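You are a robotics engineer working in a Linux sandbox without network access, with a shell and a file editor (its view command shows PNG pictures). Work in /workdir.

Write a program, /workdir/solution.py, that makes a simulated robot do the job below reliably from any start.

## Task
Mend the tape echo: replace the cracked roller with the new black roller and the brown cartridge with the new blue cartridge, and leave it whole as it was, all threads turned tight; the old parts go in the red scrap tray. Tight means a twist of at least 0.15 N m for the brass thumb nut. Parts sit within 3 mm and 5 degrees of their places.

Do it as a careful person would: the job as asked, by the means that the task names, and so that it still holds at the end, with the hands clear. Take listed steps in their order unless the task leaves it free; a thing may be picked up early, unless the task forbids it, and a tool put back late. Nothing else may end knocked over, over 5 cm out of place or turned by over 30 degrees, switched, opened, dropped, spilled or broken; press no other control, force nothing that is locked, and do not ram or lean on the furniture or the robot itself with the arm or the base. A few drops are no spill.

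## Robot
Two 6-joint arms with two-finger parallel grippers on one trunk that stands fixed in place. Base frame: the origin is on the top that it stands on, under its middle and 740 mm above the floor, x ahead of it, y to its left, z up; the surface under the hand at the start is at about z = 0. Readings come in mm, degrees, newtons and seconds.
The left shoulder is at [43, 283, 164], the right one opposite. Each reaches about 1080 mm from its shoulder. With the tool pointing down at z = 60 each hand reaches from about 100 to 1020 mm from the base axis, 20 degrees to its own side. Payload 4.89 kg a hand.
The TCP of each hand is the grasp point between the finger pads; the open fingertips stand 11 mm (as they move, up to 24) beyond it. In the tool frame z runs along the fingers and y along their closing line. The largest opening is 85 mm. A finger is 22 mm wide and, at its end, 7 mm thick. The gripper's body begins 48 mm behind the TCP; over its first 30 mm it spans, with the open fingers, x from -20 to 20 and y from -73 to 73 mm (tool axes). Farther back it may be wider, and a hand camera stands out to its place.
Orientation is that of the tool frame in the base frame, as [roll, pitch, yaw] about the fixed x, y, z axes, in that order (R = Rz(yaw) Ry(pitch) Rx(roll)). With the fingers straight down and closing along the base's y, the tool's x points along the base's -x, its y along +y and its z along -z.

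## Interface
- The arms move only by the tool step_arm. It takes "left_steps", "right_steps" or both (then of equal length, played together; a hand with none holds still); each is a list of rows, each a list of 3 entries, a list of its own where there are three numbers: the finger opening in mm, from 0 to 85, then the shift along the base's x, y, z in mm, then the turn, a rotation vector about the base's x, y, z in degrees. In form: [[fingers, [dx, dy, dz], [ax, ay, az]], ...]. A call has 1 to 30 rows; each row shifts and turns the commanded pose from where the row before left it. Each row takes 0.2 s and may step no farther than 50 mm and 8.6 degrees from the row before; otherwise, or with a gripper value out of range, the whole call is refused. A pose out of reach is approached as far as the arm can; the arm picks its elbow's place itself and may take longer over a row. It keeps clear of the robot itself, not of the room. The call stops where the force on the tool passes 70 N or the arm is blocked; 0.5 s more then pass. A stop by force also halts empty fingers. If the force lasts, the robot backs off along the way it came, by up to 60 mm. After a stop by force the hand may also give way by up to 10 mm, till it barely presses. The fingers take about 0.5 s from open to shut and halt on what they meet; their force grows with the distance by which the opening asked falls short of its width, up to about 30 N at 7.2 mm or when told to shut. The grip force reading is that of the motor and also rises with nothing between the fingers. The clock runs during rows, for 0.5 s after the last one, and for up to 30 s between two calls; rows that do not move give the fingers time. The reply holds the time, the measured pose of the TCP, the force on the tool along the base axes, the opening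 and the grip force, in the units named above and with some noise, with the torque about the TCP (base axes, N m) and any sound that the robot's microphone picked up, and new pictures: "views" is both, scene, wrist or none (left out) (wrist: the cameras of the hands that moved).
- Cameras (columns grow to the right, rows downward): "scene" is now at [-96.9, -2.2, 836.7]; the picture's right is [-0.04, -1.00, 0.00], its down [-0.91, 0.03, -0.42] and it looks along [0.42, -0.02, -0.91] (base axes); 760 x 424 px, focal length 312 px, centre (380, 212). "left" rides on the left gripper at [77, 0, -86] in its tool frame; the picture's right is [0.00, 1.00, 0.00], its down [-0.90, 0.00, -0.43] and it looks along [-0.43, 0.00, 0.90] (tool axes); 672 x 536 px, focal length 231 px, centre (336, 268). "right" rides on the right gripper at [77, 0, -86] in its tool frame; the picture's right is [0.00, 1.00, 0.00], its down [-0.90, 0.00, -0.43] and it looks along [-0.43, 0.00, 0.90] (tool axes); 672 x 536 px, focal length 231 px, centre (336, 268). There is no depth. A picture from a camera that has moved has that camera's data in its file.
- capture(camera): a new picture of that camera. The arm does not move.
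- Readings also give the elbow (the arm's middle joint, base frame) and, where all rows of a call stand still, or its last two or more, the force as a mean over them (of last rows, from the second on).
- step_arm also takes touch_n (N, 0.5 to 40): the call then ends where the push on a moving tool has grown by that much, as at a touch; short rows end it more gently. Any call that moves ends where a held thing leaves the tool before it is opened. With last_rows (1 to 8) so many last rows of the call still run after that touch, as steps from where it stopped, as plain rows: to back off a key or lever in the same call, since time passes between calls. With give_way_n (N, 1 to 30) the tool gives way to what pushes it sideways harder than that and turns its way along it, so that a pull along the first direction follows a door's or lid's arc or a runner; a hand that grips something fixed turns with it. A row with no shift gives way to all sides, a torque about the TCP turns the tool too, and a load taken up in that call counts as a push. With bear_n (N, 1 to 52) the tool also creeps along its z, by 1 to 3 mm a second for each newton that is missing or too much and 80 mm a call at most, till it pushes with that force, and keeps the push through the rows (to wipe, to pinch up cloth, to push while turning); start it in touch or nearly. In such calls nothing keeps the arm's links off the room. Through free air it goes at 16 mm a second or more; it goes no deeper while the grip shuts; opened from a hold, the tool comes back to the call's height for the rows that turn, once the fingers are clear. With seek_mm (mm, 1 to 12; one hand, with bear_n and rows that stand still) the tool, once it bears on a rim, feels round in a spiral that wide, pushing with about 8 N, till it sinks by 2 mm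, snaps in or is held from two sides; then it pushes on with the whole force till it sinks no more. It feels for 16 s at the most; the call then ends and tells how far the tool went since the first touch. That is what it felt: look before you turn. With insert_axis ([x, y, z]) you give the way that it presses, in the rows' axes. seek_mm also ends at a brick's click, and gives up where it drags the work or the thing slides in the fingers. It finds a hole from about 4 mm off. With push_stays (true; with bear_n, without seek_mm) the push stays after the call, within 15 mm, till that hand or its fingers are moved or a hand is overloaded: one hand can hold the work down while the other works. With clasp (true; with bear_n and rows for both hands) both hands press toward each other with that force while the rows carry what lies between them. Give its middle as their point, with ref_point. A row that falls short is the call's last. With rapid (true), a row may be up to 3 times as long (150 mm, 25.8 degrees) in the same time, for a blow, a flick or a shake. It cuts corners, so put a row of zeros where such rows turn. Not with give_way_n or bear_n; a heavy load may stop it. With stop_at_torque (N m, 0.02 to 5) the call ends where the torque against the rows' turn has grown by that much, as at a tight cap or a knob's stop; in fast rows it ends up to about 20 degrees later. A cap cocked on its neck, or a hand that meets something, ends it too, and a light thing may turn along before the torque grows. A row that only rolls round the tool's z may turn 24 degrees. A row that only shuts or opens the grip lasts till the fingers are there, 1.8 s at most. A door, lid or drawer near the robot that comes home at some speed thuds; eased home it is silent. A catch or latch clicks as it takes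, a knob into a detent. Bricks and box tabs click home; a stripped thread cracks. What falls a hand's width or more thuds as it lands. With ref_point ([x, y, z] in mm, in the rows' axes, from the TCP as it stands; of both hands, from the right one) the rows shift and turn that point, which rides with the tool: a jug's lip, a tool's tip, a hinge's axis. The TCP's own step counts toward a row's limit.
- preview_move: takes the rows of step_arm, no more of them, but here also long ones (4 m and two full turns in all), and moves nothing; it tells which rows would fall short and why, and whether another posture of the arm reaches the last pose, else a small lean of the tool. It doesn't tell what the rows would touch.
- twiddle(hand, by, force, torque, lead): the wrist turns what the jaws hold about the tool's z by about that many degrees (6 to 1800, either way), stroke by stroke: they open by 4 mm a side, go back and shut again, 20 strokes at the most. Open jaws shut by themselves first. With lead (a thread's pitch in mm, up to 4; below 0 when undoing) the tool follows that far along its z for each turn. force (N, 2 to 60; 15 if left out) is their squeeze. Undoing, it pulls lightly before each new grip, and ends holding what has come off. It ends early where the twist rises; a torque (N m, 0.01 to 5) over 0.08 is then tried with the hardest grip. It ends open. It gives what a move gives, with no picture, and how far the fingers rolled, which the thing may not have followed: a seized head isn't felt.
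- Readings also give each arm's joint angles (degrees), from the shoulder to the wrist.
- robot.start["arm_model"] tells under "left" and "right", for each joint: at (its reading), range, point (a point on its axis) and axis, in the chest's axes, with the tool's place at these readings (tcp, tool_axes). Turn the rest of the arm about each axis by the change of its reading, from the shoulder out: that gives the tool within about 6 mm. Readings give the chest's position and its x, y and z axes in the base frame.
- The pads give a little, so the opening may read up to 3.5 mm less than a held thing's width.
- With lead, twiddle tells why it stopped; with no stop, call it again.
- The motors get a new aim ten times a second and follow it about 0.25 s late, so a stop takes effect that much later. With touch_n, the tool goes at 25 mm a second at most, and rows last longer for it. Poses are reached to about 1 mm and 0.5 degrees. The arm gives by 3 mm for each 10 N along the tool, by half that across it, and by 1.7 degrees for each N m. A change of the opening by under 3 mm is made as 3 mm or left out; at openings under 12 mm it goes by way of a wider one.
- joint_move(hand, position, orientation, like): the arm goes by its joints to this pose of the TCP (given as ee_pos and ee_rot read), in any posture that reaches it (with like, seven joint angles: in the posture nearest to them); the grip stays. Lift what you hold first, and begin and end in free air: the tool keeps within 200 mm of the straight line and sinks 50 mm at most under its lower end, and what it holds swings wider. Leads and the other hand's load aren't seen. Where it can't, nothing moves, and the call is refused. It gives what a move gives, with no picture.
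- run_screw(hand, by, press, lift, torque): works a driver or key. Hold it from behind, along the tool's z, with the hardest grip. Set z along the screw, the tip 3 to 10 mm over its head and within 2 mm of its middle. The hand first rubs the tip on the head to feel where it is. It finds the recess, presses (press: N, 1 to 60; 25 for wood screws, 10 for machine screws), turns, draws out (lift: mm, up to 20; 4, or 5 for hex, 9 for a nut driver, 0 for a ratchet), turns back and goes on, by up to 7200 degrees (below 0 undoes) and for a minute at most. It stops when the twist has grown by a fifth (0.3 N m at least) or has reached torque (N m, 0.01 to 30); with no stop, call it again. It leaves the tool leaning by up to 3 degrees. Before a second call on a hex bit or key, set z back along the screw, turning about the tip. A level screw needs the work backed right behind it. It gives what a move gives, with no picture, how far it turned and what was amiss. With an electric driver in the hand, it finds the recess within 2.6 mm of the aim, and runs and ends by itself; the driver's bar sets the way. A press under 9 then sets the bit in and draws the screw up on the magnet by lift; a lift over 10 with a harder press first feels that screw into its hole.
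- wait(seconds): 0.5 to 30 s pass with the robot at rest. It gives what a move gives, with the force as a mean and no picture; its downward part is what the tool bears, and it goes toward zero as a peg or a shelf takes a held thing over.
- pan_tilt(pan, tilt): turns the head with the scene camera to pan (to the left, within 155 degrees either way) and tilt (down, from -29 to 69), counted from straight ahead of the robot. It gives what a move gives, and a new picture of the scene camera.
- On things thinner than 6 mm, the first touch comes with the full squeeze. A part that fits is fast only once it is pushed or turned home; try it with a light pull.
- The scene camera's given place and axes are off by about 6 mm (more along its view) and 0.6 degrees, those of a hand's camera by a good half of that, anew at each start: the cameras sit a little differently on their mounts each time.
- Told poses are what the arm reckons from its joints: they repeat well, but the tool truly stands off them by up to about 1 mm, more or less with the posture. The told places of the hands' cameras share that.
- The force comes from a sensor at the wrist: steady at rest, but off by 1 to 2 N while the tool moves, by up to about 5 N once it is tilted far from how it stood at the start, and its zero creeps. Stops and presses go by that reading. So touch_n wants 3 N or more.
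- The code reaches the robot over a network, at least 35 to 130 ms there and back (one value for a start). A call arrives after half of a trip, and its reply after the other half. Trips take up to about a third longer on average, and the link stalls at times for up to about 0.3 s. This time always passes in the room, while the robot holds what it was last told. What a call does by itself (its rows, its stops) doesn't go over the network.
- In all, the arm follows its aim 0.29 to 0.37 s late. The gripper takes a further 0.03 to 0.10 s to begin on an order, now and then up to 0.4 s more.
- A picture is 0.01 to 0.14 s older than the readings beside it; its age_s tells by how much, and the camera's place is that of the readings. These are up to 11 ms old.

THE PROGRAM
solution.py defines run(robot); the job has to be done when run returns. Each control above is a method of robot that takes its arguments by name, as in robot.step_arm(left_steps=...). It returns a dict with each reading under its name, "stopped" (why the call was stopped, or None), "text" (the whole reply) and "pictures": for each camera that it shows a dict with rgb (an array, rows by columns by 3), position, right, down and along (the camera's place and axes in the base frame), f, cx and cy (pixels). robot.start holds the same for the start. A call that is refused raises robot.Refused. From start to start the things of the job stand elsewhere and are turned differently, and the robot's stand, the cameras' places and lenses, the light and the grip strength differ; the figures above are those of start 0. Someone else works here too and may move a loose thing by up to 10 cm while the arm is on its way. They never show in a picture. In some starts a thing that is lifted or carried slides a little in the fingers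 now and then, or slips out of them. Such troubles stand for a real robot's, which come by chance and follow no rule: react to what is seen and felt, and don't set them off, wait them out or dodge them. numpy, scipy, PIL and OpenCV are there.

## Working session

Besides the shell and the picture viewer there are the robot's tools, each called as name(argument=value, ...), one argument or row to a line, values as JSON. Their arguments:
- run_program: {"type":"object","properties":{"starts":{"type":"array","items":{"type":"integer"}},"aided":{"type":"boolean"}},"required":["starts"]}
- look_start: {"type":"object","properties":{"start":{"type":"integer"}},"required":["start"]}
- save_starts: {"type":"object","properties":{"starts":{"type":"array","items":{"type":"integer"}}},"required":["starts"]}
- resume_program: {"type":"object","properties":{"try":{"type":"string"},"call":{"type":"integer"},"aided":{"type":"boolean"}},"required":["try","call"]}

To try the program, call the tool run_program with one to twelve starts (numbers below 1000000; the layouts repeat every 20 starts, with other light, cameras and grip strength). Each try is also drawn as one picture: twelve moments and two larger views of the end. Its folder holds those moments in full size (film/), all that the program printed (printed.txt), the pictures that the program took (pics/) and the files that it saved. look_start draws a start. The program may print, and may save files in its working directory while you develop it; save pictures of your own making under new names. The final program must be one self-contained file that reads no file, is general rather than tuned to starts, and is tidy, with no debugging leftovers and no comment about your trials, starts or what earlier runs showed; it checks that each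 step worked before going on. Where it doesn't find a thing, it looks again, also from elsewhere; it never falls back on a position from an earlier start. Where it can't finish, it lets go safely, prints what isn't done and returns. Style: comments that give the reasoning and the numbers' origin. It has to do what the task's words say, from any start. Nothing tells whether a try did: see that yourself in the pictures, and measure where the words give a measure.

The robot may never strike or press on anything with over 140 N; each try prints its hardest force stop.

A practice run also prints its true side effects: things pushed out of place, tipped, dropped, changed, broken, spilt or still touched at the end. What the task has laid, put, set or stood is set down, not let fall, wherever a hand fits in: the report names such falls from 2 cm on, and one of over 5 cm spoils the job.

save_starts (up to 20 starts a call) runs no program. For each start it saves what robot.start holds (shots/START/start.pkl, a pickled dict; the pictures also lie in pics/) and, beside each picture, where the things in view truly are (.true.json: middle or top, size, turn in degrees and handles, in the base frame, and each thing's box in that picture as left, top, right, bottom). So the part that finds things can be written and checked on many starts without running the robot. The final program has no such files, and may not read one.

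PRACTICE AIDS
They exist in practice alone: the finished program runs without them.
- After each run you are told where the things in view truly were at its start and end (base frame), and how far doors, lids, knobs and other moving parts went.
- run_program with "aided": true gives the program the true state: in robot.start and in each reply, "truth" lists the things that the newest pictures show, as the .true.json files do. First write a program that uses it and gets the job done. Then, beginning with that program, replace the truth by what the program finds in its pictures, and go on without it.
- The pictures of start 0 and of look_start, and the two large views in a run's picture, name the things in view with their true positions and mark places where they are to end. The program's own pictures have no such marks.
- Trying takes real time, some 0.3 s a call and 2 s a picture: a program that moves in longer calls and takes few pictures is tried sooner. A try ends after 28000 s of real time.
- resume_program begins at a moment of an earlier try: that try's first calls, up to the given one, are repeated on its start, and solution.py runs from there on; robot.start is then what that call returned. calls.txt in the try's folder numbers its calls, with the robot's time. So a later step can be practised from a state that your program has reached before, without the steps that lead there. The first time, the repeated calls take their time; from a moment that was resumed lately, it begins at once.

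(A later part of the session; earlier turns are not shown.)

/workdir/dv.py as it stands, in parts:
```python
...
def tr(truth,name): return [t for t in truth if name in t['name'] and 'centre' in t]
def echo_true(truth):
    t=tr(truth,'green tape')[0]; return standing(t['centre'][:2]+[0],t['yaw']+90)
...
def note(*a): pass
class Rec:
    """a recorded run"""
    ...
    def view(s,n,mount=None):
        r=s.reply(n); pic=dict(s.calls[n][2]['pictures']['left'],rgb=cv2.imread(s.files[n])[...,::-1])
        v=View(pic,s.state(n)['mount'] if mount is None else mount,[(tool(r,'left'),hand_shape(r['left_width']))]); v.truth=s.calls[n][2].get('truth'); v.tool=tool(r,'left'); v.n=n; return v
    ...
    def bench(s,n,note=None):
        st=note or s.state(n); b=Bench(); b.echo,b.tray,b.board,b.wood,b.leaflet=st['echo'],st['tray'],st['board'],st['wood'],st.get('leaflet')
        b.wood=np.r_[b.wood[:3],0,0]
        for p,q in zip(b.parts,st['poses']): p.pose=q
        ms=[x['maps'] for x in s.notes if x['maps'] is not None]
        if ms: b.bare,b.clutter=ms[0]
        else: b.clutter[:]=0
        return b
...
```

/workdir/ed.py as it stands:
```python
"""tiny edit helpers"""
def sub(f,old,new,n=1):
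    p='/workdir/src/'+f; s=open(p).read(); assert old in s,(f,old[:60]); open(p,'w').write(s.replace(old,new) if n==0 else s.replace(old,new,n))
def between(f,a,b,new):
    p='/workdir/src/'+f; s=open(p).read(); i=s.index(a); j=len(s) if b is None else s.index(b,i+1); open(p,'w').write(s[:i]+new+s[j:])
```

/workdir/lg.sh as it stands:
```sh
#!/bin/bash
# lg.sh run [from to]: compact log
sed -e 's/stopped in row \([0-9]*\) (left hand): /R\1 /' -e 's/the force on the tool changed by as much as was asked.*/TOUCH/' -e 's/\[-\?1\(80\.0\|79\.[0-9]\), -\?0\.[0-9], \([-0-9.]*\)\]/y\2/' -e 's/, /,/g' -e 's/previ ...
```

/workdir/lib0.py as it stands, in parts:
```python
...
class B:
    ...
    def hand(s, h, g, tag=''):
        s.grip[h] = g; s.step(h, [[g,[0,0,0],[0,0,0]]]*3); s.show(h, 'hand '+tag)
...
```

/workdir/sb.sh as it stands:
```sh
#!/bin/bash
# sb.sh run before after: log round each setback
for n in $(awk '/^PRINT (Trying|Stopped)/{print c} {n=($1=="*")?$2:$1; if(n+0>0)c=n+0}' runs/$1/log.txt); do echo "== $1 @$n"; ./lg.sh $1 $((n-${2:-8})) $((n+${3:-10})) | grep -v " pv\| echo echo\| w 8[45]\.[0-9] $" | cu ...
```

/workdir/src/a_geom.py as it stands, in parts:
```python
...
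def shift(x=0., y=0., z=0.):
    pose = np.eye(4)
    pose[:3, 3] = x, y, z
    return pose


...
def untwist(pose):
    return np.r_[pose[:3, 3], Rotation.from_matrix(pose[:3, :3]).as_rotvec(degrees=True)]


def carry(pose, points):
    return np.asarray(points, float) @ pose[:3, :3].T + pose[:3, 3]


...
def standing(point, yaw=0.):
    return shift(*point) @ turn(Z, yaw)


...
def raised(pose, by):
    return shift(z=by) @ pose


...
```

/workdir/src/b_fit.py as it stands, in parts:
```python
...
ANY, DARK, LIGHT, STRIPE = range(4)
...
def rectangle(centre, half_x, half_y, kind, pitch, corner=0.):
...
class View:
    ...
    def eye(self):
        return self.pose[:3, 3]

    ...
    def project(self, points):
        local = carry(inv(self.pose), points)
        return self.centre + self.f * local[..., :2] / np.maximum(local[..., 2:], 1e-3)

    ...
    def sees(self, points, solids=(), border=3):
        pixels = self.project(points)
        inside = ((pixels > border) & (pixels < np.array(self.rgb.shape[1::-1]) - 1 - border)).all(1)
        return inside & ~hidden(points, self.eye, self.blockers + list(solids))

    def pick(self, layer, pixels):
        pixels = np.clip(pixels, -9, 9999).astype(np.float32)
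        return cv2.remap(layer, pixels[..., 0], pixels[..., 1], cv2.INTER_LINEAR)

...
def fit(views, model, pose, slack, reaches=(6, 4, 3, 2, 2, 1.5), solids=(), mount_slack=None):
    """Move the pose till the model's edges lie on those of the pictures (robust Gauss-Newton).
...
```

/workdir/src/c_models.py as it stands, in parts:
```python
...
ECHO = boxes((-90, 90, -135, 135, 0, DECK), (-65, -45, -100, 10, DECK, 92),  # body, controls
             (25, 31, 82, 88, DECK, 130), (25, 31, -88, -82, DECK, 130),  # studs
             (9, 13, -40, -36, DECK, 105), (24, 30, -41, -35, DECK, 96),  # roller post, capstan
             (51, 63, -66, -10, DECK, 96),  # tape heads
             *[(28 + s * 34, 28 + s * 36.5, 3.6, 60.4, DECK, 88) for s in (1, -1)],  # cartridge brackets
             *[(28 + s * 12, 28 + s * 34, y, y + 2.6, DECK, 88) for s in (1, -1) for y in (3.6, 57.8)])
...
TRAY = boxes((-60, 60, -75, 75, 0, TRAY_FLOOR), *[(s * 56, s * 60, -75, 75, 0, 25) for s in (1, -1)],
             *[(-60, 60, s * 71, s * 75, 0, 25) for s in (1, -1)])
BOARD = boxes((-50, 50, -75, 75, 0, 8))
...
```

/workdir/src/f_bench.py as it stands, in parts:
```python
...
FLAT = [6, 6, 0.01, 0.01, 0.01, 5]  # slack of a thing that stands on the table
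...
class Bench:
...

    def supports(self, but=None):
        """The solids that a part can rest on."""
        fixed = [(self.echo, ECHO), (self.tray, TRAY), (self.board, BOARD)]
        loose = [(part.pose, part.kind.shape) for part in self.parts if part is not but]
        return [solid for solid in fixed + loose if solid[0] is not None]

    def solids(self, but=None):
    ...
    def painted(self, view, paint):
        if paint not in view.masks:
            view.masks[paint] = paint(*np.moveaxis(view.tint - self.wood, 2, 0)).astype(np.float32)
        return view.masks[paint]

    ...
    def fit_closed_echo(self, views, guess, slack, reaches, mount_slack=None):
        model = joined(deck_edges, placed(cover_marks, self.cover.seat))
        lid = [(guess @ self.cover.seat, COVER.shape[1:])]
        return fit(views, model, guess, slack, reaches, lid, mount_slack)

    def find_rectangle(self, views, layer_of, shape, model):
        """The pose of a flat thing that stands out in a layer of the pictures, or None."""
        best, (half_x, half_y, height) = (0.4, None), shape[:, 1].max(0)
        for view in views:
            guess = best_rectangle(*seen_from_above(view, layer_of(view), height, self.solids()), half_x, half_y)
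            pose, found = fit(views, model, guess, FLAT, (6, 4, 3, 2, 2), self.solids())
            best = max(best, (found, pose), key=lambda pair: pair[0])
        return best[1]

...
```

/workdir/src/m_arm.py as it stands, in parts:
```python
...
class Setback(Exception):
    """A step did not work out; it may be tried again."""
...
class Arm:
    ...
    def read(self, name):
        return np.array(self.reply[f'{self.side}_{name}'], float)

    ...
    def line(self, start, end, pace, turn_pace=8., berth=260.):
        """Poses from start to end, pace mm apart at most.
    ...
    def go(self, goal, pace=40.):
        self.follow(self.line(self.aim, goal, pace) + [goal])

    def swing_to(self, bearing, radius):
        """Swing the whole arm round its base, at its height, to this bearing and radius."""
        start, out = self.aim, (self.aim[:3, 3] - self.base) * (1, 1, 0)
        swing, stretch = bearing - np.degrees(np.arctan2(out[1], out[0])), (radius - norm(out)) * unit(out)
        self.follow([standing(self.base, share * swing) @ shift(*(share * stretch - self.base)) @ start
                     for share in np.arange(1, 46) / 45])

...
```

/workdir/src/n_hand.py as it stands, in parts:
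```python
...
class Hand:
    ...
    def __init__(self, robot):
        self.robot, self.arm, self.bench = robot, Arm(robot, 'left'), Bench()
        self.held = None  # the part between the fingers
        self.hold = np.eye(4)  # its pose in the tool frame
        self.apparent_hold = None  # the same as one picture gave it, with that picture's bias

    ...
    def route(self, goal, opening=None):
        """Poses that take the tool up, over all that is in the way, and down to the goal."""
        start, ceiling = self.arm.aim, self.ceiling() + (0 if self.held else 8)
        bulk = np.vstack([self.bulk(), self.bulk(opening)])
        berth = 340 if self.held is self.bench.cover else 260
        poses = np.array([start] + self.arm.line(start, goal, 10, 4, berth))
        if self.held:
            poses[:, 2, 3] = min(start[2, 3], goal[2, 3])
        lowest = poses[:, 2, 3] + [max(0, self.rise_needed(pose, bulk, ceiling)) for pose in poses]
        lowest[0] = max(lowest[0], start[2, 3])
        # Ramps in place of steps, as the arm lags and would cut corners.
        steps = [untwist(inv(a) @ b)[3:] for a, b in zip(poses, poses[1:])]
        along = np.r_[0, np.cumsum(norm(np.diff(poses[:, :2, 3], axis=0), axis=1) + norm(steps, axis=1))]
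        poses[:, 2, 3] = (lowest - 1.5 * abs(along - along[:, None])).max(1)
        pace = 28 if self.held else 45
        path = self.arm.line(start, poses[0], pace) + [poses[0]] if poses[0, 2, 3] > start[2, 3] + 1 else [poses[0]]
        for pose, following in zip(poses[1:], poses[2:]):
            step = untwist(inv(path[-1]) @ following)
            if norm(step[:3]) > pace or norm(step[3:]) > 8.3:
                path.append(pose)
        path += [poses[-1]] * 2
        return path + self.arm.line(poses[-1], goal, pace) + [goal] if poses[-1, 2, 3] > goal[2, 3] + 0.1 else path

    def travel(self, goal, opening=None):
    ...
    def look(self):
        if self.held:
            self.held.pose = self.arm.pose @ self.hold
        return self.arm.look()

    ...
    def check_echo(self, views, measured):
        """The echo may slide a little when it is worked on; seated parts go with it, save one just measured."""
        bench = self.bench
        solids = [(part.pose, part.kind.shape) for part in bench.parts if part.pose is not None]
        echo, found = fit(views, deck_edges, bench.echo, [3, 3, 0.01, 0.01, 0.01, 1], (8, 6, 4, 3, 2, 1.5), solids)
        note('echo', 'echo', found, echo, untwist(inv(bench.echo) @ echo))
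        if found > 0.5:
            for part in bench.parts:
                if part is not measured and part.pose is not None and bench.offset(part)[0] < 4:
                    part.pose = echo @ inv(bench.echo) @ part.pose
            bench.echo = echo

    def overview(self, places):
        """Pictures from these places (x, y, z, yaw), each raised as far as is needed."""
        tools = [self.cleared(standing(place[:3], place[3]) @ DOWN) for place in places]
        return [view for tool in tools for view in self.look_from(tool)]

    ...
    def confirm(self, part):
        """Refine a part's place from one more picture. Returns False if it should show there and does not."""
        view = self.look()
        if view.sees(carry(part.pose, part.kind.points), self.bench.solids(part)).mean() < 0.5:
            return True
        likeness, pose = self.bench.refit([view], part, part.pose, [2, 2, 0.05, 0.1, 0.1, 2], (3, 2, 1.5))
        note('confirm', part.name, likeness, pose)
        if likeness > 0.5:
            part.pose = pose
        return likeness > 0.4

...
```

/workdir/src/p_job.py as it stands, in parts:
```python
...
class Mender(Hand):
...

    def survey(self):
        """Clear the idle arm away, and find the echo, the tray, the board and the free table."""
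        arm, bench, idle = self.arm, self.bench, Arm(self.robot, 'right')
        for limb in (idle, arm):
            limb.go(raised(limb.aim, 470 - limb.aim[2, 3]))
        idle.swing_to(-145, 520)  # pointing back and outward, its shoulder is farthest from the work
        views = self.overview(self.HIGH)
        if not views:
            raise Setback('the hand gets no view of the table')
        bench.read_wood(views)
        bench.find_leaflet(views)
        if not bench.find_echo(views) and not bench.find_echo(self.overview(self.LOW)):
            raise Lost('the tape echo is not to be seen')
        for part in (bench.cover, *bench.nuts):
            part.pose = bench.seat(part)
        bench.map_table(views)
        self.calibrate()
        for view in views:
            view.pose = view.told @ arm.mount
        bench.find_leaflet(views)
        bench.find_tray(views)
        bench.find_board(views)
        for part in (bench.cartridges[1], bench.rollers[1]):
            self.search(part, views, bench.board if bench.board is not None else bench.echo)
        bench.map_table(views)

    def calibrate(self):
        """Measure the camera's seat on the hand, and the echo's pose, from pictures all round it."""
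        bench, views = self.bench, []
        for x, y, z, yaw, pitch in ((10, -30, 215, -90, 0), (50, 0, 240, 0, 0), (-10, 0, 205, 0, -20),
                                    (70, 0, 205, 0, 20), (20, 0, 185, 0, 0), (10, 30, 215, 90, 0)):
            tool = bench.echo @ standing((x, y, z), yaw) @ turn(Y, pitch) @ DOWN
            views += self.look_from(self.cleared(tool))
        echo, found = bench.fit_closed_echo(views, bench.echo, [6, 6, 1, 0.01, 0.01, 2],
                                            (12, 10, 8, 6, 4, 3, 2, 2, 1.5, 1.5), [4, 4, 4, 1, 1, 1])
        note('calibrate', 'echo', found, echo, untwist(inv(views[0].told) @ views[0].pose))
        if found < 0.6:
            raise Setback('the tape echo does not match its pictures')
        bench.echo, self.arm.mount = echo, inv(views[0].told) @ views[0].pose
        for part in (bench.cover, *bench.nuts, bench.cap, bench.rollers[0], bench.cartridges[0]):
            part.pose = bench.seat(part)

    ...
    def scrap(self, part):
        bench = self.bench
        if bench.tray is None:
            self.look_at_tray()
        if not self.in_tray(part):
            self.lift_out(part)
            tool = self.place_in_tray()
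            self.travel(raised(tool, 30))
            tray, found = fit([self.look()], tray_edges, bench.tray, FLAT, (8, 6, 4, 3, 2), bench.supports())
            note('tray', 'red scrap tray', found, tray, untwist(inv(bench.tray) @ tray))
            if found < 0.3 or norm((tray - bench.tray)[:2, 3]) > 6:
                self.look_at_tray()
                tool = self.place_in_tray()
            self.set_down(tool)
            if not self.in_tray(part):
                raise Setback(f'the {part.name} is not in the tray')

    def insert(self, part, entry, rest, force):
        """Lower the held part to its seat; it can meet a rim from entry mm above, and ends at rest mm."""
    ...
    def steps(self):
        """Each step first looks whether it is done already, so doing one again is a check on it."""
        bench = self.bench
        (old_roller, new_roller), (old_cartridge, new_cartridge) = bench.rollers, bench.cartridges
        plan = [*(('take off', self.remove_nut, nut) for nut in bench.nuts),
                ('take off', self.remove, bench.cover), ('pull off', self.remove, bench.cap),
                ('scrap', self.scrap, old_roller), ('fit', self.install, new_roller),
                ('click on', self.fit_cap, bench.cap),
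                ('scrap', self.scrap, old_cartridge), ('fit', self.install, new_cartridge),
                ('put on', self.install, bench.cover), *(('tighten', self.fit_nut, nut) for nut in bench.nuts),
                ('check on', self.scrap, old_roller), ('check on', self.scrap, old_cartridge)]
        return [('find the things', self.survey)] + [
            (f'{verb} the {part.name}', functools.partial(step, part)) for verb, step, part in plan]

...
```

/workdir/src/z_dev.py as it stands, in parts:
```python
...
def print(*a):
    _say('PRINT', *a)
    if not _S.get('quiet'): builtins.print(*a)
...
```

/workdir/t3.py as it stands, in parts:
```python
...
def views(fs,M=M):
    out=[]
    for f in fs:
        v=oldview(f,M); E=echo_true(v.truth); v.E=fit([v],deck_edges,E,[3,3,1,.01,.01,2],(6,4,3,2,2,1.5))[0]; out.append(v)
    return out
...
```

View /workdir/v/a.png

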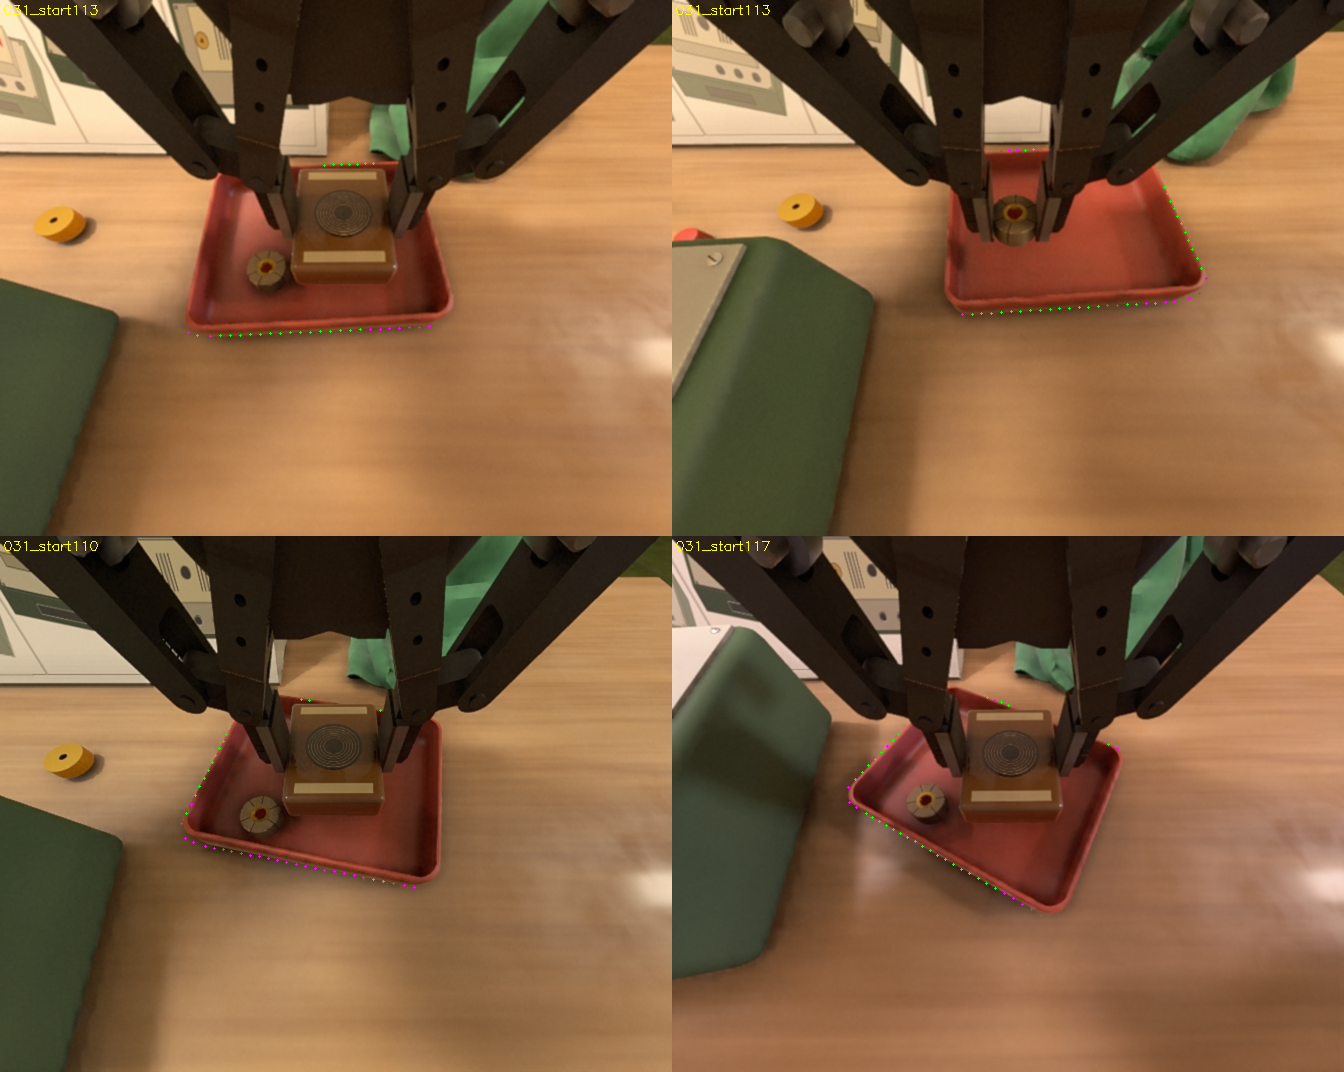

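```bash
cd /workdir; cat > /tmp/t1.py <<'E'
exec(open('/workdir/dv.py').read())
for run in sorted(os.path.basename(p) for p in glob.glob('runs/028_*')+glob.glob('runs/031_*')):
    R=Rec(run)
    for N in [x for x in R.notes if x['tag']=='tray']:
        v=R.view(N['n']); b=R.bench(N['n'],N); sol=[(p.pose,p.kind.shape) for p in b.parts if p.pose is not None]+[(b.echo,ECHO)]
        t=tr(v.truth,'scrap tray')[0]; T=standing(t['centre'][:2]+[0],t['yaw']+90)
        def share(P):
            rim=carry(P,rectangle(20*Z,55,70,ANY,4,4)[:,:3]); seen=v.sees(rim,sol)
            return v.pick(b.painted(v,scarlet),v.project(rim)[None])[0][seen].mean()
        f,q=fit([v],tray_edges,b.tray,FLAT,(8,6,4,3,2),sol)
        print(run[9:],'err',(b.tray-T)[:2,3],'share %.2f'%share(b.tray),'moved',[np.round([share(b.tray@shift(*d*np.array(u))) for u in ((1,0),(-1,0),(0,1),(0,-1))],2) for d in (12,25)],'fit %.2f'%q,(f-T)[:2,3])
E
python3 /tmp/t1.py
```

```text
0 err [-1.78  0.37] share 0.85 moved [array([0.64, 0.55, 0.72, 0.72], dtype=float32), array([0.68, 0.51, 0.66, 0.63], dtype=float32)] fit 0.85 [-0.85  0.17]
0 err [-1.67  1.97] share 0.95 moved [array([0.85, 0.53, 0.6 , 0.71], dtype=float32), array([0.77, 0.48, 0.51, 0.55], dtype=float32)] fit 0.65 [-0.52  0.43]
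1 err [0.57 1.02] share 0.91 moved [array([0.86, 0.59, 0.65, 0.66], dtype=float32), array([0.83, 0.58, 0.62, 0.61], dtype=float32)] fit 0.80 [1.02 0.46]
1 err [1.31 1.2 ] share 0.95 moved [array([1.  , 0.57, 0.62, 0.69], dtype=float32), array([0.84, 0.49, 0.51, 0.54], dtype=float32)] fit 0.58 [1.8  1.49]
2 err [-1.21 -0.48] share 0.99 moved [array([0.97, 0.53, 0.67, 0.85], dtype=float32), array([0.82, 0.47, 0.6 , 0.79], dtype=float32)] fit 0.65 [-1.86  0.56]
2 err [ 0.45 -0.33] share 0.95 moved [array([0.68, 0.49, 0.62, 0.69], dtype=float32), array([0.58, 0.46, 0.55, 0.46], dtype=float32)] fit 0.84 [ 1.45 -0.78]
3 err [0.59 1.03] share 0.86 moved [array([0.74, 0.43, 0.81, 0.66], dtype=float32), array([0.79, 0.42, 0.76, 0.58], dtype=float32)] fit 0.75 [1.23 0.55]
3 err [-0.25  0.58] share 0.95 moved [array([0.74, 0.56, 0.75, 0.6 ], dtype=float32), array([0.65, 0.51, 0.68, 0.43], dtype=float32)] fit 0.73 [0.98 1.87]
9 err [2.67 0.69] share 0.94 moved [array([0.83, 0.54, 0.71, 0.72], dtype=float32), array([0.8 , 0.5 , 0.66, 0.68], dtype=float32)] fit 0.72 [2.63 1.14]
9 err [1.41 0.07] share 1.00 moved [array([0.82, 0.57, 0.73, 0.64], dtype=float32), array([0.71, 0.5 , 0.62, 0.47], dtype=float32)] fit 0.53 [1.93 1.73]
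104 err [-0.05  0.73] share 0.99 moved [array([0.87, 0.56, 0.76, 0.65], dtype=float32), array([0.84, 0.53, 0.73, 0.62], dtype=float32)] fit 0.63 [0.33 0.53]
104 err [-0.17 -0.21] share 0.95 moved [array([0.85, 0.55, 0.64, 0.62], dtype=float32), array([0.66, 0.51, 0.58, 0.46], dtype=float32)] fit 0.52 [0.1  1.27]
105 err [ 0.9  -1.08] share 0.96 moved [array([0.83, 0.52, 0.78, 0.65], dtype=float32), array([0.79, 0.48, 0.73, 0.64], dtype=float32)] fit 0.75 [ 1.1  -0.01]
105 err [2.13 1.6 ] share 0.96 moved [array([0.73, 0.51, 0.65, 0.74], dtype=float32), array([0.61, 0.47, 0.55, 0.44], dtype=float32)] fit 0.72 [0.32 1.53]
106 err [ 1.52 -0.59] share 0.97 moved [array([0.83, 0.54, 0.65, 0.84], dtype=float32), array([0.89, 0.5 , 0.6 , 0.79], dtype=float32)] fit 0.61 [4.36 1.19]
106 err [1.34 1.83] share 0.98 moved [array([1.  , 0.58, 0.63, 0.69], dtype=float32), array([0.84, 0.5 , 0.55, 0.5 ], dtype=float32)] fit 0.81 [2.95 2.83]
107 err [ 0.56 -1.96] share 0.97 moved [array([0.82, 0.54, 0.68, 0.82], dtype=float32), array([0.86, 0.5 , 0.62, 0.77], dtype=float32)] fit 0.81 [0.49 0.18]
107 err [-0.14 -1.24] share 0.99 moved [array([0.81, 0.57, 0.67, 0.69], dtype=float32), array([0.66, 0.43, 0.57, 0.54], dtype=float32)] fit 0.59 [-0.25 -0.29]
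110 err [-3.33 -0.66] share 0.96 moved [array([0.97, 0.47, 0.83, 0.66], dtype=float32), array([0.79, 0.48, 0.77, 0.56], dtype=float32)] fit 0.78 [0.48 0.46]
110 err [-0.79  1.03] share 0.99 moved [array([0.81, 0.56, 0.71, 0.66], dtype=float32), array([0.74, 0.49, 0.65, 0.54], dtype=float32)] fit 0.76 [0.81 1.16]
111 err [ 0.4  -0.09] share 0.95 moved [array([0.83, 0.52, 0.8 , 0.66], dtype=float32), array([1.  , 0.48, 0.76, 0.6 ], dtype=float32)] fit 0.77 [ 0.85 -0.18]
111 err [-0.34 -1.68] share 0.99 moved [array([0.85, 0.55, 0.69, 0.62], dtype=float32), array([0.67, 0.5 , 0.64, 0.48], dtype=float32)] fit 0.54 [0.26 0.21]
112 err [-0.18 -0.7 ] share 0.79 moved [array([0.76, 0.42, 0.83, 0.64], dtype=float32), array([0.77, 0.38, 0.77, 0.55], dtype=float32)] fit 0.72 [0.99 0.59]
112 err [ 0.07 -0.16] share 0.88 moved [array([0.75, 0.45, 0.73, 0.63], dtype=float32), array([0.65, 0.44, 0.68, 0.58], dtype=float32)] fit 0.56 [0.66 0.6 ]
113 err [0.6  0.79] share 0.97 moved [array([0.88, 0.56, 0.75, 0.65], dtype=float32), array([0.85, 0.53, 0.7 , 0.62], dtype=float32)] fit 0.69 [1.66 0.82]
113 err [0.41 1.86] share 0.97 moved [array([0.84, 0.54, 0.61, 0.72], dtype=float32), array([0.67, 0.47, 0.54, 0.57], dtype=float32)] fit 0.63 [0.72 1.46]
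113 err [0.78 1.3 ] share 0.98 moved [array([0.96, 0.58, 0.66, 0.72], dtype=float32), array([0.86, 0.49, 0.57, 0.54], dtype=float32)] fit 0.59 [2.1 1.1]
114 err [-0.13  0.68] share 0.79 moved [array([0.78, 0.53, 0.68, 0.59], dtype=float32), array([0.81, 0.47, 0.7 , 0.5 ], dtype=float32)] fit 0.63 [1.45 0.86]
114 err [-1.69  1.83] share 0.94 moved [array([0.92, 0.52, 0.64, 0.68], dtype=float32), array([0.81, 0.48, 0.53, 0.6 ], dtype=float32)] fit 0.68 [-0.45  1.59]
116 err [ 0.35 -0.87] share 0.80 moved [array([0.76, 0.39, 0.8 , 0.61], dtype=float32), array([0.7 , 0.41, 0.76, 0.56], dtype=float32)] fit 0.73 [ 0.24 -0.52]
116 err [ 0.05 -1.  ] share 0.87 moved [array([0.75, 0.47, 0.71, 0.61], dtype=float32), array([0.62, 0.37, 0.65, 0.52], dtype=float32)] fit 0.50 [1.68 0.04]
117 err [-1.64  2.05] share 0.90 moved [array([0.78, 0.43, 0.82, 0.65], dtype=float32), array([0.82, 0.44, 0.79, 0.6 ], dtype=float32)] fit 0.69 [0.62 0.99]
117 err [-0.26  1.26] share 0.98 moved [array([0.72, 0.55, 0.79, 0.6 ], dtype=float32), array([0.65, 0.5 , 0.73, 0.52], dtype=float32)] fit 0.65 [0.68 2.41]
```

```bash
cd /workdir; cat > /tmp/e.py <<'E'
import sys; sys.path.insert(0,'/workdir')
from ed import *
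sub('n_hand.py',"""        return path + self.arm.line(poses[-1], goal, pace) + [goal] if poses[-1, 2, 3] > goal[2, 3] + 0.1 else path
""","""        if abs(poses[-1, 2, 3] - goal[2, 3]) > 0.1:
            path += self.arm.line(poses[-1], goal, pace) + [goal]
        return path
""")
sub('f_bench.py',"""    def supports(self, but=None):
        \"\"\"The solids that a part can rest on.\"\"\"
        fixed = [(self.echo, ECHO), (self.tray, TRAY), (self.board, BOARD)]
        loose = [(part.pose, part.kind.shape) for part in self.parts if part is not but]
        return [solid for solid in fixed + loose if solid[0] is not None]
""","""    def loose(self, but=None):
        \"\"\"The solids of the parts.\"\"\"
        return [(part.pose, part.kind.shape) for part in self.parts if part is not but and part.pose is not None]

    def supports(self, but=None):
        \"\"\"The solids that a part can rest on.\"\"\"
        fixed = [(self.echo, ECHO), (self.tray, TRAY), (self.board, BOARD)]
        return [solid for solid in fixed if solid[0] is not None] + self.loose(but)
""")
sub('n_hand.py',"""        solids = [(part.pose, part.kind.shape) for part in bench.parts if part.pose is not None]
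        echo, found = fit(views, deck_edges, bench.echo, [3, 3, 0.01, 0.01, 0.01, 1], (8, 6, 4, 3, 2, 1.5), solids)
""","""        slack = [3, 3, 0.01, 0.01, 0.01, 1]
        echo, found = fit(views, deck_edges, bench.echo, slack, (8, 6, 4, 3, 2, 1.5), bench.loose())
""")
sub('p_job.py',"""            tray, found = fit([self.look()], tray_edges, bench.tray, FLAT, (8, 6, 4, 3, 2), bench.supports())
""","""            view = self.look()
            tray, found = fit([view], tray_edges, bench.tray, FLAT, (8, 6, 4, 3, 2), bench.loose())
""")
between('p_job.py',"    def survey(self):","        views = self.overview(self.HIGH)",'''    def stow(self):
        """One arm does the job. The other points back and outward, where its shoulder is least in the way."""
        for limb in (self.idle, self.arm):
            limb.go(raised(limb.aim, 470 - limb.aim[2, 3]))
        self.idle.swing_to(-145, 520)

    def survey(self):
        """Find the echo, the tray, the board, the new parts and the free table."""
        arm, bench = self.arm, self.bench
''')
sub('n_hand.py',"""        self.robot, self.arm, self.bench = robot, Arm(robot, 'left'), Bench()
""","""        self.arm, self.idle, self.bench = Arm(robot, 'left'), Arm(robot, 'right'), Bench()
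""")
sub('p_job.py',"[('find the things', self.survey)] + [","[('stow the idle arm', self.stow), ('find the things', self.survey)] + [")
between('p_job.py',"        echo, found = bench.fit_closed_echo(views, bench.echo, [6, 6, 1","        for part in (bench.cover, *bench.nuts, bench.cap",'''        found, echo, mount = bench.fit_echo_and_mount(views)
        note('calibrate', 'echo', found, echo, untwist(mount))
        if found < 0.65:
            raise Setback('the tape echo does not match its pictures')
        bench.echo, self.arm.mount = echo, mount
''')
sub('f_bench.py',"    def find_rectangle(self",'''    def fit_echo_and_mount(self, views):
        """How well the closed echo fits, its pose, and the camera's seat on the hand.

        The cover's slots repeat every 8 mm, so a poor fit is begun again that far to each side.
        """
        best = 0, self.echo, np.eye(4)
        for step in sorted(itertools.product((0, -8, 8), repeat=2), key=norm) if len(views) > 2 else ():
            for view in views:
                view.pose = view.told
            echo, found = self.fit_closed_echo(views, self.echo @ shift(*step), [6, 6, 1, 0.01, 0.01, 2],
                                               (12, 10, 8, 6, 4, 3, 2, 2, 1.5, 1.5), [4, 4, 4, 1, 1, 1])
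            best = max(best, (found, echo, inv(views[0].told) @ views[0].pose), key=lambda result: result[0])
            if found > 0.82:
                break
        return best

    def find_rectangle(self''')
E
python3 /tmp/e.py && grep -n "self.robot" src/n_hand.py src/p_job.py; cat > /tmp/t2.py <<'E'
exec(open('/workdir/dv.py').read())
import time
from multiprocessing import Pool
def one(run):
    R=Rec(run); N=[x for x in R.notes if x['tag']=='calibrate'][0]; rng=np.random.default_rng(1); out=[]
    caps=[c for c in R.caps if c<=N['n']]; vs=[R.view(c,np.eye(4)) for c in caps[3:]]
    T=echo_true([v.truth for v in vs if tr(v.truth,'green tape')][0]); t=time.time()
    for k in range(6):
        b=Bench(); b.echo=N['echo'] if k==0 else T@standing((*rng.uniform(-12,12,2),0),rng.uniform(-2.5,2.5))
        f,e,m=b.fit_echo_and_mount(vs); out.append('%.2f/%.1f'%(f,norm((e-T)[:2,3])))
    return run[9:],len(vs),(N['echo']-T)[:2,3],*out,'%.0fs'%(time.time()-t)
with Pool(4) as p:
    for r in p.map(one,sorted(os.path.basename(p) for p in glob.glob('runs/028_*')+glob.glob('runs/031_*'))): print(*r)
E
nproc; OMP_NUM_THREADS=1 python3 /tmp/t2.py
```

```text
2
0 6 [3.2  0.88] 0.94/1.1 0.93/1.1 0.93/1.1 0.93/1.1 0.93/1.1 0.93/1.1 9s
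1 6 [1.46 5.91] 0.93/0.4 0.93/0.4 0.93/0.4 0.94/0.4 0.93/0.4 0.92/0.4 8s
12 6 [8.92 0.4 ] 0.93/0.1 0.93/0.1 0.93/0.1 0.93/0.1 0.48/2.3 0.93/0.1 15s
2 6 [ 1.67 -1.66] 0.94/0.7 0.94/0.7 0.93/0.7 0.93/0.7 0.93/0.7 0.93/0.7 8s
3 6 [5.73 1.74] 0.94/1.0 0.93/1.0 0.94/1.0 0.94/1.0 0.92/1.0 0.92/1.1 6s
9 6 [0.52 1.86] 0.94/1.3 0.94/1.3 0.94/1.3 0.94/1.3 0.94/1.3 0.93/1.3 9s
104 6 [3.12 3.59] 0.86/1.4 0.86/1.4 0.86/1.4 0.86/1.4 0.86/1.4 0.85/1.4 11s
105 6 [ 0.8  -4.27] 0.94/0.6 0.95/0.6 0.94/0.6 0.94/0.6 0.94/0.6 0.94/0.6 12s
106 6 [3.07 1.03] 0.94/1.5 0.94/1.5 0.94/1.5 0.94/1.5 0.92/1.5 0.93/1.5 7s
107 6 [ 0.1  -4.73] 0.94/1.0 0.95/1.0 0.94/1.0 0.95/1.0 0.95/1.0 0.94/1.0 9s
108 6 [3.02 9.1 ] 0.92/0.7 0.92/0.7 0.92/0.7 0.92/0.7 0.92/0.7 0.91/0.7 10s
110 6 [ 1.58 -1.58] 0.94/1.0 0.94/1.0 0.94/1.0 0.94/1.0 0.94/1.0 0.94/1.0 8s
111 6 [ 4.97 -3.35] 0.94/0.7 0.94/0.7 0.94/0.7 0.94/0.7 0.94/0.7 0.93/0.7 9s
112 6 [3.59 2.71] 0.94/0.4 0.94/0.4 0.94/0.4 0.94/0.4 0.94/0.4 0.93/0.4 7s
113 6 [ 2.34 -2.89] 0.92/1.2 0.92/1.2 0.92/1.2 0.92/1.2 0.91/1.2 0.91/1.2 8s
114 6 [ 1.43 -0.89] 0.92/0.8 0.92/0.8 0.92/0.8 0.92/0.8 0.92/0.8 0.91/0.8 7s
116 6 [-3.82  3.59] 0.92/1.4 0.92/1.4 0.93/1.4 0.93/1.4 0.92/1.4 0.92/1.4 7s
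117 6 [3.75 1.22] 0.94/1.1 0.94/1.1 0.93/1.1 0.93/1.1 0.93/1.1 0.92/1.1 3s
```

```bash
cd /workdir; sed -i 's/itertools.product((0, -8, 8), repeat=2)/itertools.product(range(-16, 17, 8), repeat=2)/' src/f_bench.py; ./sb.sh 031_start116 20 6 | head -50; grep -h "hold cover" runs/028_*/log.txt runs/031_*/log.txt | cut -c1-190 | sed -e 's/  */ /g' | awk '{print}' | cut -d' ' -f3,6- | head -70
```

```text
== 031_start116 @465
 * 446 inspect cover 0.97 [327.7 547.7 47.2] yaw 15.2 | err [ 0.7 -0.3 -0.2] t0 y-75.0
449 t660 step 7 [327.9,547.3,103.4] y-164.8 F [0.2,-1.1,-0.1] w 35.3 
 * 450 confirm cover 0.94 [327.6 547.6 47.2] yaw 15.3 | err [ 0.6 -0.4 -0.2] t0 y-75.0
451 t662 step 2 [328.0,547.3,95.5] y-164.8 F [0.2,0.0,0.2] w 35.3 
452 t664 step 8 touch_n=6 [328.0,547.4,63.4] y-164.8 F [-0.3,-0.7,0.7] w 35.3 
 * 453 confirm cover 0.88 [327.5 547.6 47.2] yaw 15.3 | err [ 0.4 -0.4 -0.2] t0 y-75.0
454 t666 step 3 [327.9,547.3,63.4] y-164.8 F [0.0,-0.3,0.4] w 22.0 
 * 455 hold cover 0.91 [327.7 546.7 47.2] yaw 15.2 | err [ 0.7 -0.4 -0.2] t0 y-75.0 [ 0.01 -0.65 -0.04 -0.01 -0.01 -0.06]
456 t668 step 4 touch_n=20 [327.8,546.9,78.0] y-164.8 F [-0.3,-1.1,-0.7] w 22.0 
458 t675 step 30 [227.2,112.0,205.3] y-176.0 F [0.0,-1.2,-1.0] w 21.6 
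459 t677 step 8 [212.6,45.3,172.6] y-177.5 F [-0.7,-0.7,-0.9] w 21.6 
 * 460 hold cover 0.62 [211.7 45. 156.8] tilt 1.1 yaw 5.8 | err [ 0. -1. 0.4] t0 y-83.0 [-0.59 -0.24 0.38 -0.06 -1.07 3.14]
461 t679 step 2 [212.6,45.6,164.5] [179.7,-1.6,178.9] F [0.3,-0.4,-0.4] w 21.6 
462 t680 step 7 touch_n=4 [213.2,45.3,160.1] [179.7,-1.6,178.9] F [0.3,0.1,-1.0] w 21.6 R4 TOUCH
463 t681 step 6 touch_n=4 [213.4,45.5,158.3] [179.7,-1.6,179.0] F [-0.6,-0.5,-0.7] w 21.6 R3 TOUCH
464 t682 step 5 touch_n=4 [213.4,45.6,157.8] [179.8,-1.6,179.0] F [-0.1,-0.9,-1.1] w 21.6 R2 TOUCH
 * 464 insert cover 14.76 [212.1 46.1 142. ] tilt 0.3 yaw 2.3 | err [ -0. 0. -14.4] t0 y-83.0
465 t686 step 3 bear_n=6 seek_mm=4 insert_axis=[0,0,-1] [212.8,47.6,151.8] [-178.0,-1.1,178.8] F [-0.6,-0.3,0.2] w 22.0 R3 it sank and bears again,or 
 * 465 seek cover 8.76 [211.6 47.5 136. ] tilt 2.4 yaw 2.2 | err [ -0.3 0.6 -20.4] t0 y-83.0
PRINT Trying again: it does not go in.
466 t688 step 3 touch_n=25.0 [212.5,47.5,161.6] [-178.2,-1.1,178.7] F [0.1,-0.5,-1.0] w 22.0 
469 t695 step 30 [370.2,479.9,145.4] [179.8,-1.4,179.6] F [0.0,-0.5,-1.6] w 21.6 
470 t697 step 8 [345.7,554.5,79.4] [179.3,-1.4,-180.0] F [0.2,-0.5,-0.4] w 21.6 
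471 t700 step 6 touch_n=4 [345.6,555.0,62.0] [179.1,-1.4,180.0] F [0.1,0.2,0.4] w 21.6 R6 TOUCH
158 0.90 [286.1 14.7 127. ] tilt 0.1 yaw -6.1 | err [ 0.1 -0.3 -0.4] t0 y-96.0 [-0.11 -0.1 0.17 0.04 0.07 0.01]
432 0.90 [407.6 491.6 47.2] tilt 0.0 yaw -0.1 | err [-1.4 -0.4 -0.2] t0 y-90.0 [-0.19 -0.22 0.21 -0.01 -0.03 -0.04]
437 0.89 [285.5 14.5 156.4] tilt 0.0 yaw -6.7 | err [-0.5 0.5 -0. ] t0 y-97.0 [ 0.14 -0.37 0.39 -0.09 -0.04 -0.14]
163 0.91 [295.9 -68.2 126.9] tilt 0.1 yaw -12.4 | err [ 0.9 -0.2 -0.5] t0 y-102.0 [-0.05 0.2 0.1 -0.01 0.04 0.02]
379 0.88 [391.4 404.2 46.9] tilt 0.1 yaw -14.9 | err [ 0.4 0.3 -0.5] t0 y-105.0 [-0.17 0.29 0.04 0.04 0.01 -0.02]
384 0.90 [295.3 -67.2 156. ] tilt 0.1 yaw -12.4 | err [ 0.3 -0.2 -0.4] t0 y-102.0 [-0.39 0.41 -0.27 -0.14 -0.01 -0.08]
161 0.90 [281.5 27.3 127.4] tilt 0.1 yaw -9.7 | err [0.5 0.3 0. ] t0 y-100.0 [-0.03 0.12 0.11 -0.06 -0.04 -0.01]
444 0.91 [360.5 483.5 47.2] tilt 0.1 yaw 0.2 | err [ 0.5 -0.6 -0.2] t0 y-90.0 [-0.11 -0.28 -0.03 -0.04 -0.07 -0. ]
449 0.89 [281. 25.9 156.7] tilt 0.2 yaw -9.8 | err [ 1. -0.2 -0.7] t0 y-100.0 [-0.31 -0.06 -0.07 -0.15 0.04 -0.05]
170 0.93 [314.9 30.5 127. ] tilt 0.0 yaw -2.7 | err [ 0.9 0.5 -0.4] t0 y-93.0 [-0.14 0.33 0.24 -0.01 -0.05 0.01]
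386 0.91 [359.8 492.4 47.1] tilt 0.1 yaw 0.1 | err [ 0.8 0.4 -0.3] t0 y-90.0 [-0.11 0.13 0.03 -0.03 -0.08 0.01]
391 0.91 [314.3 30.7 156.1] tilt 0.2 yaw -2.5 | err [ 0.3 0.7 -0.3] t0 y-93.0 [-0.17 0.38 -0.21 -0.06 0. 0.13]
171 0.90 [271.3 -58.8 126.8] tilt 0.2 yaw 2.2 | err [ 1.3 0.2 -0.6] t0 y-88.0 [-0.21 0.14 0.41 0.01 -0.16 0.04]
387 0.91 [367. 396. 46.9] tilt 0.1 yaw 0.2 | err [ 1. 0. -0.5] t0 y-90.0 [-0.23 0.14 0.12 0.02 -0.12 -0.01]
392 0.92 [270.9 -58.7 155.4] tilt 0.4 yaw 2.3 | err [ 1. 0.4 -1. ] t0 y-88.0 [ 0.12 0.39 0.02 -0.03 -0.11 -0.04]
173 0.83 [234.4 -24.6 127. ] tilt 0.2 yaw 10.8 | err [-0.6 0.3 -0.4] t0 y-79.0 [ 0.02 0.62 -0.02 -0.02 0.15 -0.01]
509 0.98 [407.4 397.3 46.7] tilt 0.1 yaw 45.0 | err [-0.6 0.3 -0.7] t0 y-45.0 [ 0.08 0.7 -0.32 -0.02 0.07 0.01]
514 0.88 [234.3 -24.3 156.3] tilt 0.3 yaw 10.9 | err [-0.6 0.7 -1.1] t0 y-79.0 [-0.48 0.5 -0.08 -0.12 0.08 -0.07]
162 0.91 [262.9 -70.6 127.6] tilt 0.1 yaw -7.5 | err [-0.1 0.4 0.2] t0 y-98.0 [-0.14 0.2 0.13 0.01 -0.08 0.01]
443 0.89 [424.1 -26.5 47.5] tilt 0.2 yaw -14.9 | err [0.1 0.5 0.1] t0 y-105.0 [-0.14 0.01 0.09 0.02 0.12 -0.01]
447 0.90 [262.5 -70. 156.8] tilt 0.3 yaw -7.5 | err [0.4 0.1 0.4] t0 y-98.0 [-0.31 0.3 -0.04 -0.01 0.02 0.09]
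167 0.89 [213.2 -77.6 127.1] tilt 0.0 yaw -6.7 | err [ 1.2 0.4 -0.3] t0 y-97.0 [-0.13 0.83 0.13 0.03 -0. -0.01]
469 0.85 [360.5 -18.9 47. ] tilt 0.1 yaw -0.1 | err [ 0.5 1.1 -0.4] t0 y-90.0 [0.02 0.69 0.01 0.01 0.08 0.03]
473 0.92 [213. -77. 156.1] tilt 0.2 yaw -6.8 | err [ 1. 1. -0.3] t0 y-97.0 [-0.44 0.79 -0.1 -0.14 0.06 0.1 ]
162 0.91 [293.5 -71.4 127.1] tilt 0.0 yaw -4.8 | err [-0.5 -0.5 -0.3] t0 y-95.0 [-0.08 -0.15 -0.03 -0.01 0. 0.03]
381 0.86 [447.7 -37. 47.1] tilt 0.0 yaw 0.2 | err [-1.3 -1. -0.3] t0 y-90.0 [-0.1 -0.17 0.01 -0.03 -0.01 0.03]
385 0.91 [293. -71.6 156. ] tilt 0.2 yaw -5.0 | err [-1. -0.6 -0.4] t0 y-95.0 [ 0.17 -0.46 0.04 -0.08 0.03 0.08]
162 0.87 [205.1 -72.5 127.3] tilt 0.2 yaw 7.6 | err [ 0.1 0.5 -0.1] t0 y-82.0 [-0.01 0.57 0.03 -0.03 0.12 0.05]
379 0.88 [384.3 396.9 47.4] tilt 0.1 yaw 15.0 | err [-0.8 0.9 -0. ] t0 y-75.0 [-0.12 0.46 -0.01 -0.03 0.01 0. ]
398 0.90 [384.9 392.3 47.4] tilt 0.2 yaw 15.7 | err [-1.1 0.3 0. ] t0 y-74.0 [-0.12 0.29 0.11 -0.04 0.11 0.02]
403 0.89 [204.5 -73.1 155.9] tilt 0.6 yaw 12.2 | err [-0.5 0.8 -0.5] t0 y-78.0 [ 0.31 0.16 -0.05 -0.27 0.22 4.5 ]
169 0.85 [205.1 42.1 126.8] tilt 0.2 yaw 12.3 | err [ 0.1 -0.8 -0.6] t0 y-78.0 [ 0.03 -0.27 0.22 0.11 0.05 0.02]
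416 0.89 [360. 498.1 46.7] tilt 0.1 yaw 0.2 | err [-0. 0.1 -0.7] t0 y-90.0 [-0.24 -0.33 0.09 0.03 0.01 0.02]
421 0.90 [204.9 41.7 155.7] tilt 0.2 yaw 12.4 | err [-0.1 -0.3 -0.7] t0 y-78.0 [-0.19 -0.35 0.03 0.05 0.07 -0.02]
166 0.88 [216.2 41.6 126.3] tilt 0.1 yaw 13.1 | err [ 0.3 0.6 -1.1] t0 y-77.0 [-0.11 0.11 0.14 -0.01 -0.14 -0.02]
439 0.94 [327.9 548.4 46.3] tilt 0.1 yaw 15.5 | err [-0. 0.3 -1.1] t0 y-75.0 [ 0.04 0.06 -0.31 -0.04 -0.02 -0.04]
444 0.88 [215.6 41.9 154.7] tilt 0.4 yaw 13.1 | err [-0.3 0. -0.7] t0 y-77.0 [ 0.11 0.27 -0.52 0.19 -0.05 -0.1 ]
165 0.82 [227.1 -0.4 126.8] tilt 0.0 yaw 2.6 | err [ 0.1 0.5 -0.6] t0 y-87.0 [-0.04 0.62 0.12 -0.03 -0. 0.04]
480 0.87 [368.5 437.9 47. ] tilt 0.2 yaw 4.8 | err [ 0.6 0.9 -0.4] t0 y-85.0 [-0.07 0.36 0.11 0.07 -0.15 0.01]
485 0.91 [227.2 0.8 155.9] tilt 0.3 yaw 2.5 | err [ 0.3 0.7 -0.5] t0 y-88.0 [-0. 0.59 0.22 -0.14 0.07 -0.04]
163 0.90 [276.3 -14.6 126.7] tilt 0.2 yaw -5.3 | err [-0.6 0.4 -0.7] t0 y-95.0 [-0.07 0.49 0.19 -0.07 -0.17 0.01]
410 0.87 [360.3 492.4 46.9] tilt 0.1 yaw -0.2 | err [-0.7 0.3 -0.5] t0 y-90.0 [-0.04 0.08 -0.04 -0.04 0.08 -0.04]
415 0.91 [276.6 -14.9 155.7] tilt 0.3 yaw -5.1 | err [-0.5 1. -0.7] t0 y-95.0 [ 0.18 0.62 -0.25 -0.1 -0.06 -0.05]
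168 0.81 [211.5 45.1 127.2] tilt 0.1 yaw 2.4 | err [ 0.5 -0.9 -0.2] t0 y-87.0 [-0.27 -0.76 0.41 -0.05 -0.07 0.1 ]
455 0.91 [327.7 546.7 47.2] tilt 0.0 yaw 15.2 | err [ 0.7 -0.4 -0.2] t0 y-75.0 [ 0.01 -0.65 -0.04 -0.01 -0.01 -0.06]
460 0.62 [211.7 45. 156.8] tilt 1.1 yaw 5.8 | err [ 0. -1. 0.4] t0 y-83.0 [-0.59 -0.24 0.38 -0.06 -1.07 3.14]
488 0.92 [345. 554.4 47.1] tilt 0.0 yaw 5.3 | err [ 1. -0.6 -0.3] t0 y-85.0 [ 0.17 -0.63 0.06 -0.03 -0.03 0.17]
493 0.89 [211.9 45.7 156.2] tilt 0.5 yaw 2.5 | err [ 0.9 -0.5 -0.2] t0 y-87.0 [ 0.56 -0.62 0.14 -0.09 0.08 0.14]
161 0.85 [260.8 89.2 126.5] tilt 0.1 yaw 5.7 | err [-0.1 0.2 -0.9] t0 y-84.0 [ 0.03 0.87 -0.07 -0.02 -0.09 0.24]
426 0.92 [335.6 548.8 46.7] tilt 0.1 yaw 15.0 | err [ 0.6 0.8 -0.7] t0 y-75.0 [-0.09 0.31 -0.17 -0.04 -0.07 -0.02]
453 0.92 [339.8 555.4 46.9] tilt 0.1 yaw 18.0 | err [-0.2 0.3 -0.5] t0 y-72.0 [-0.13 0.67 -0.15 -0.03 -0.06 -0. ]
458 0.85 [260.5 89.6 155.5] tilt 0.4 yaw 7.5 | err [ 0.6 0.5 -0.9] t0 y-82.0 [ 0.04 0.75 -0.53 -0.17 -0.24 1.94]
```

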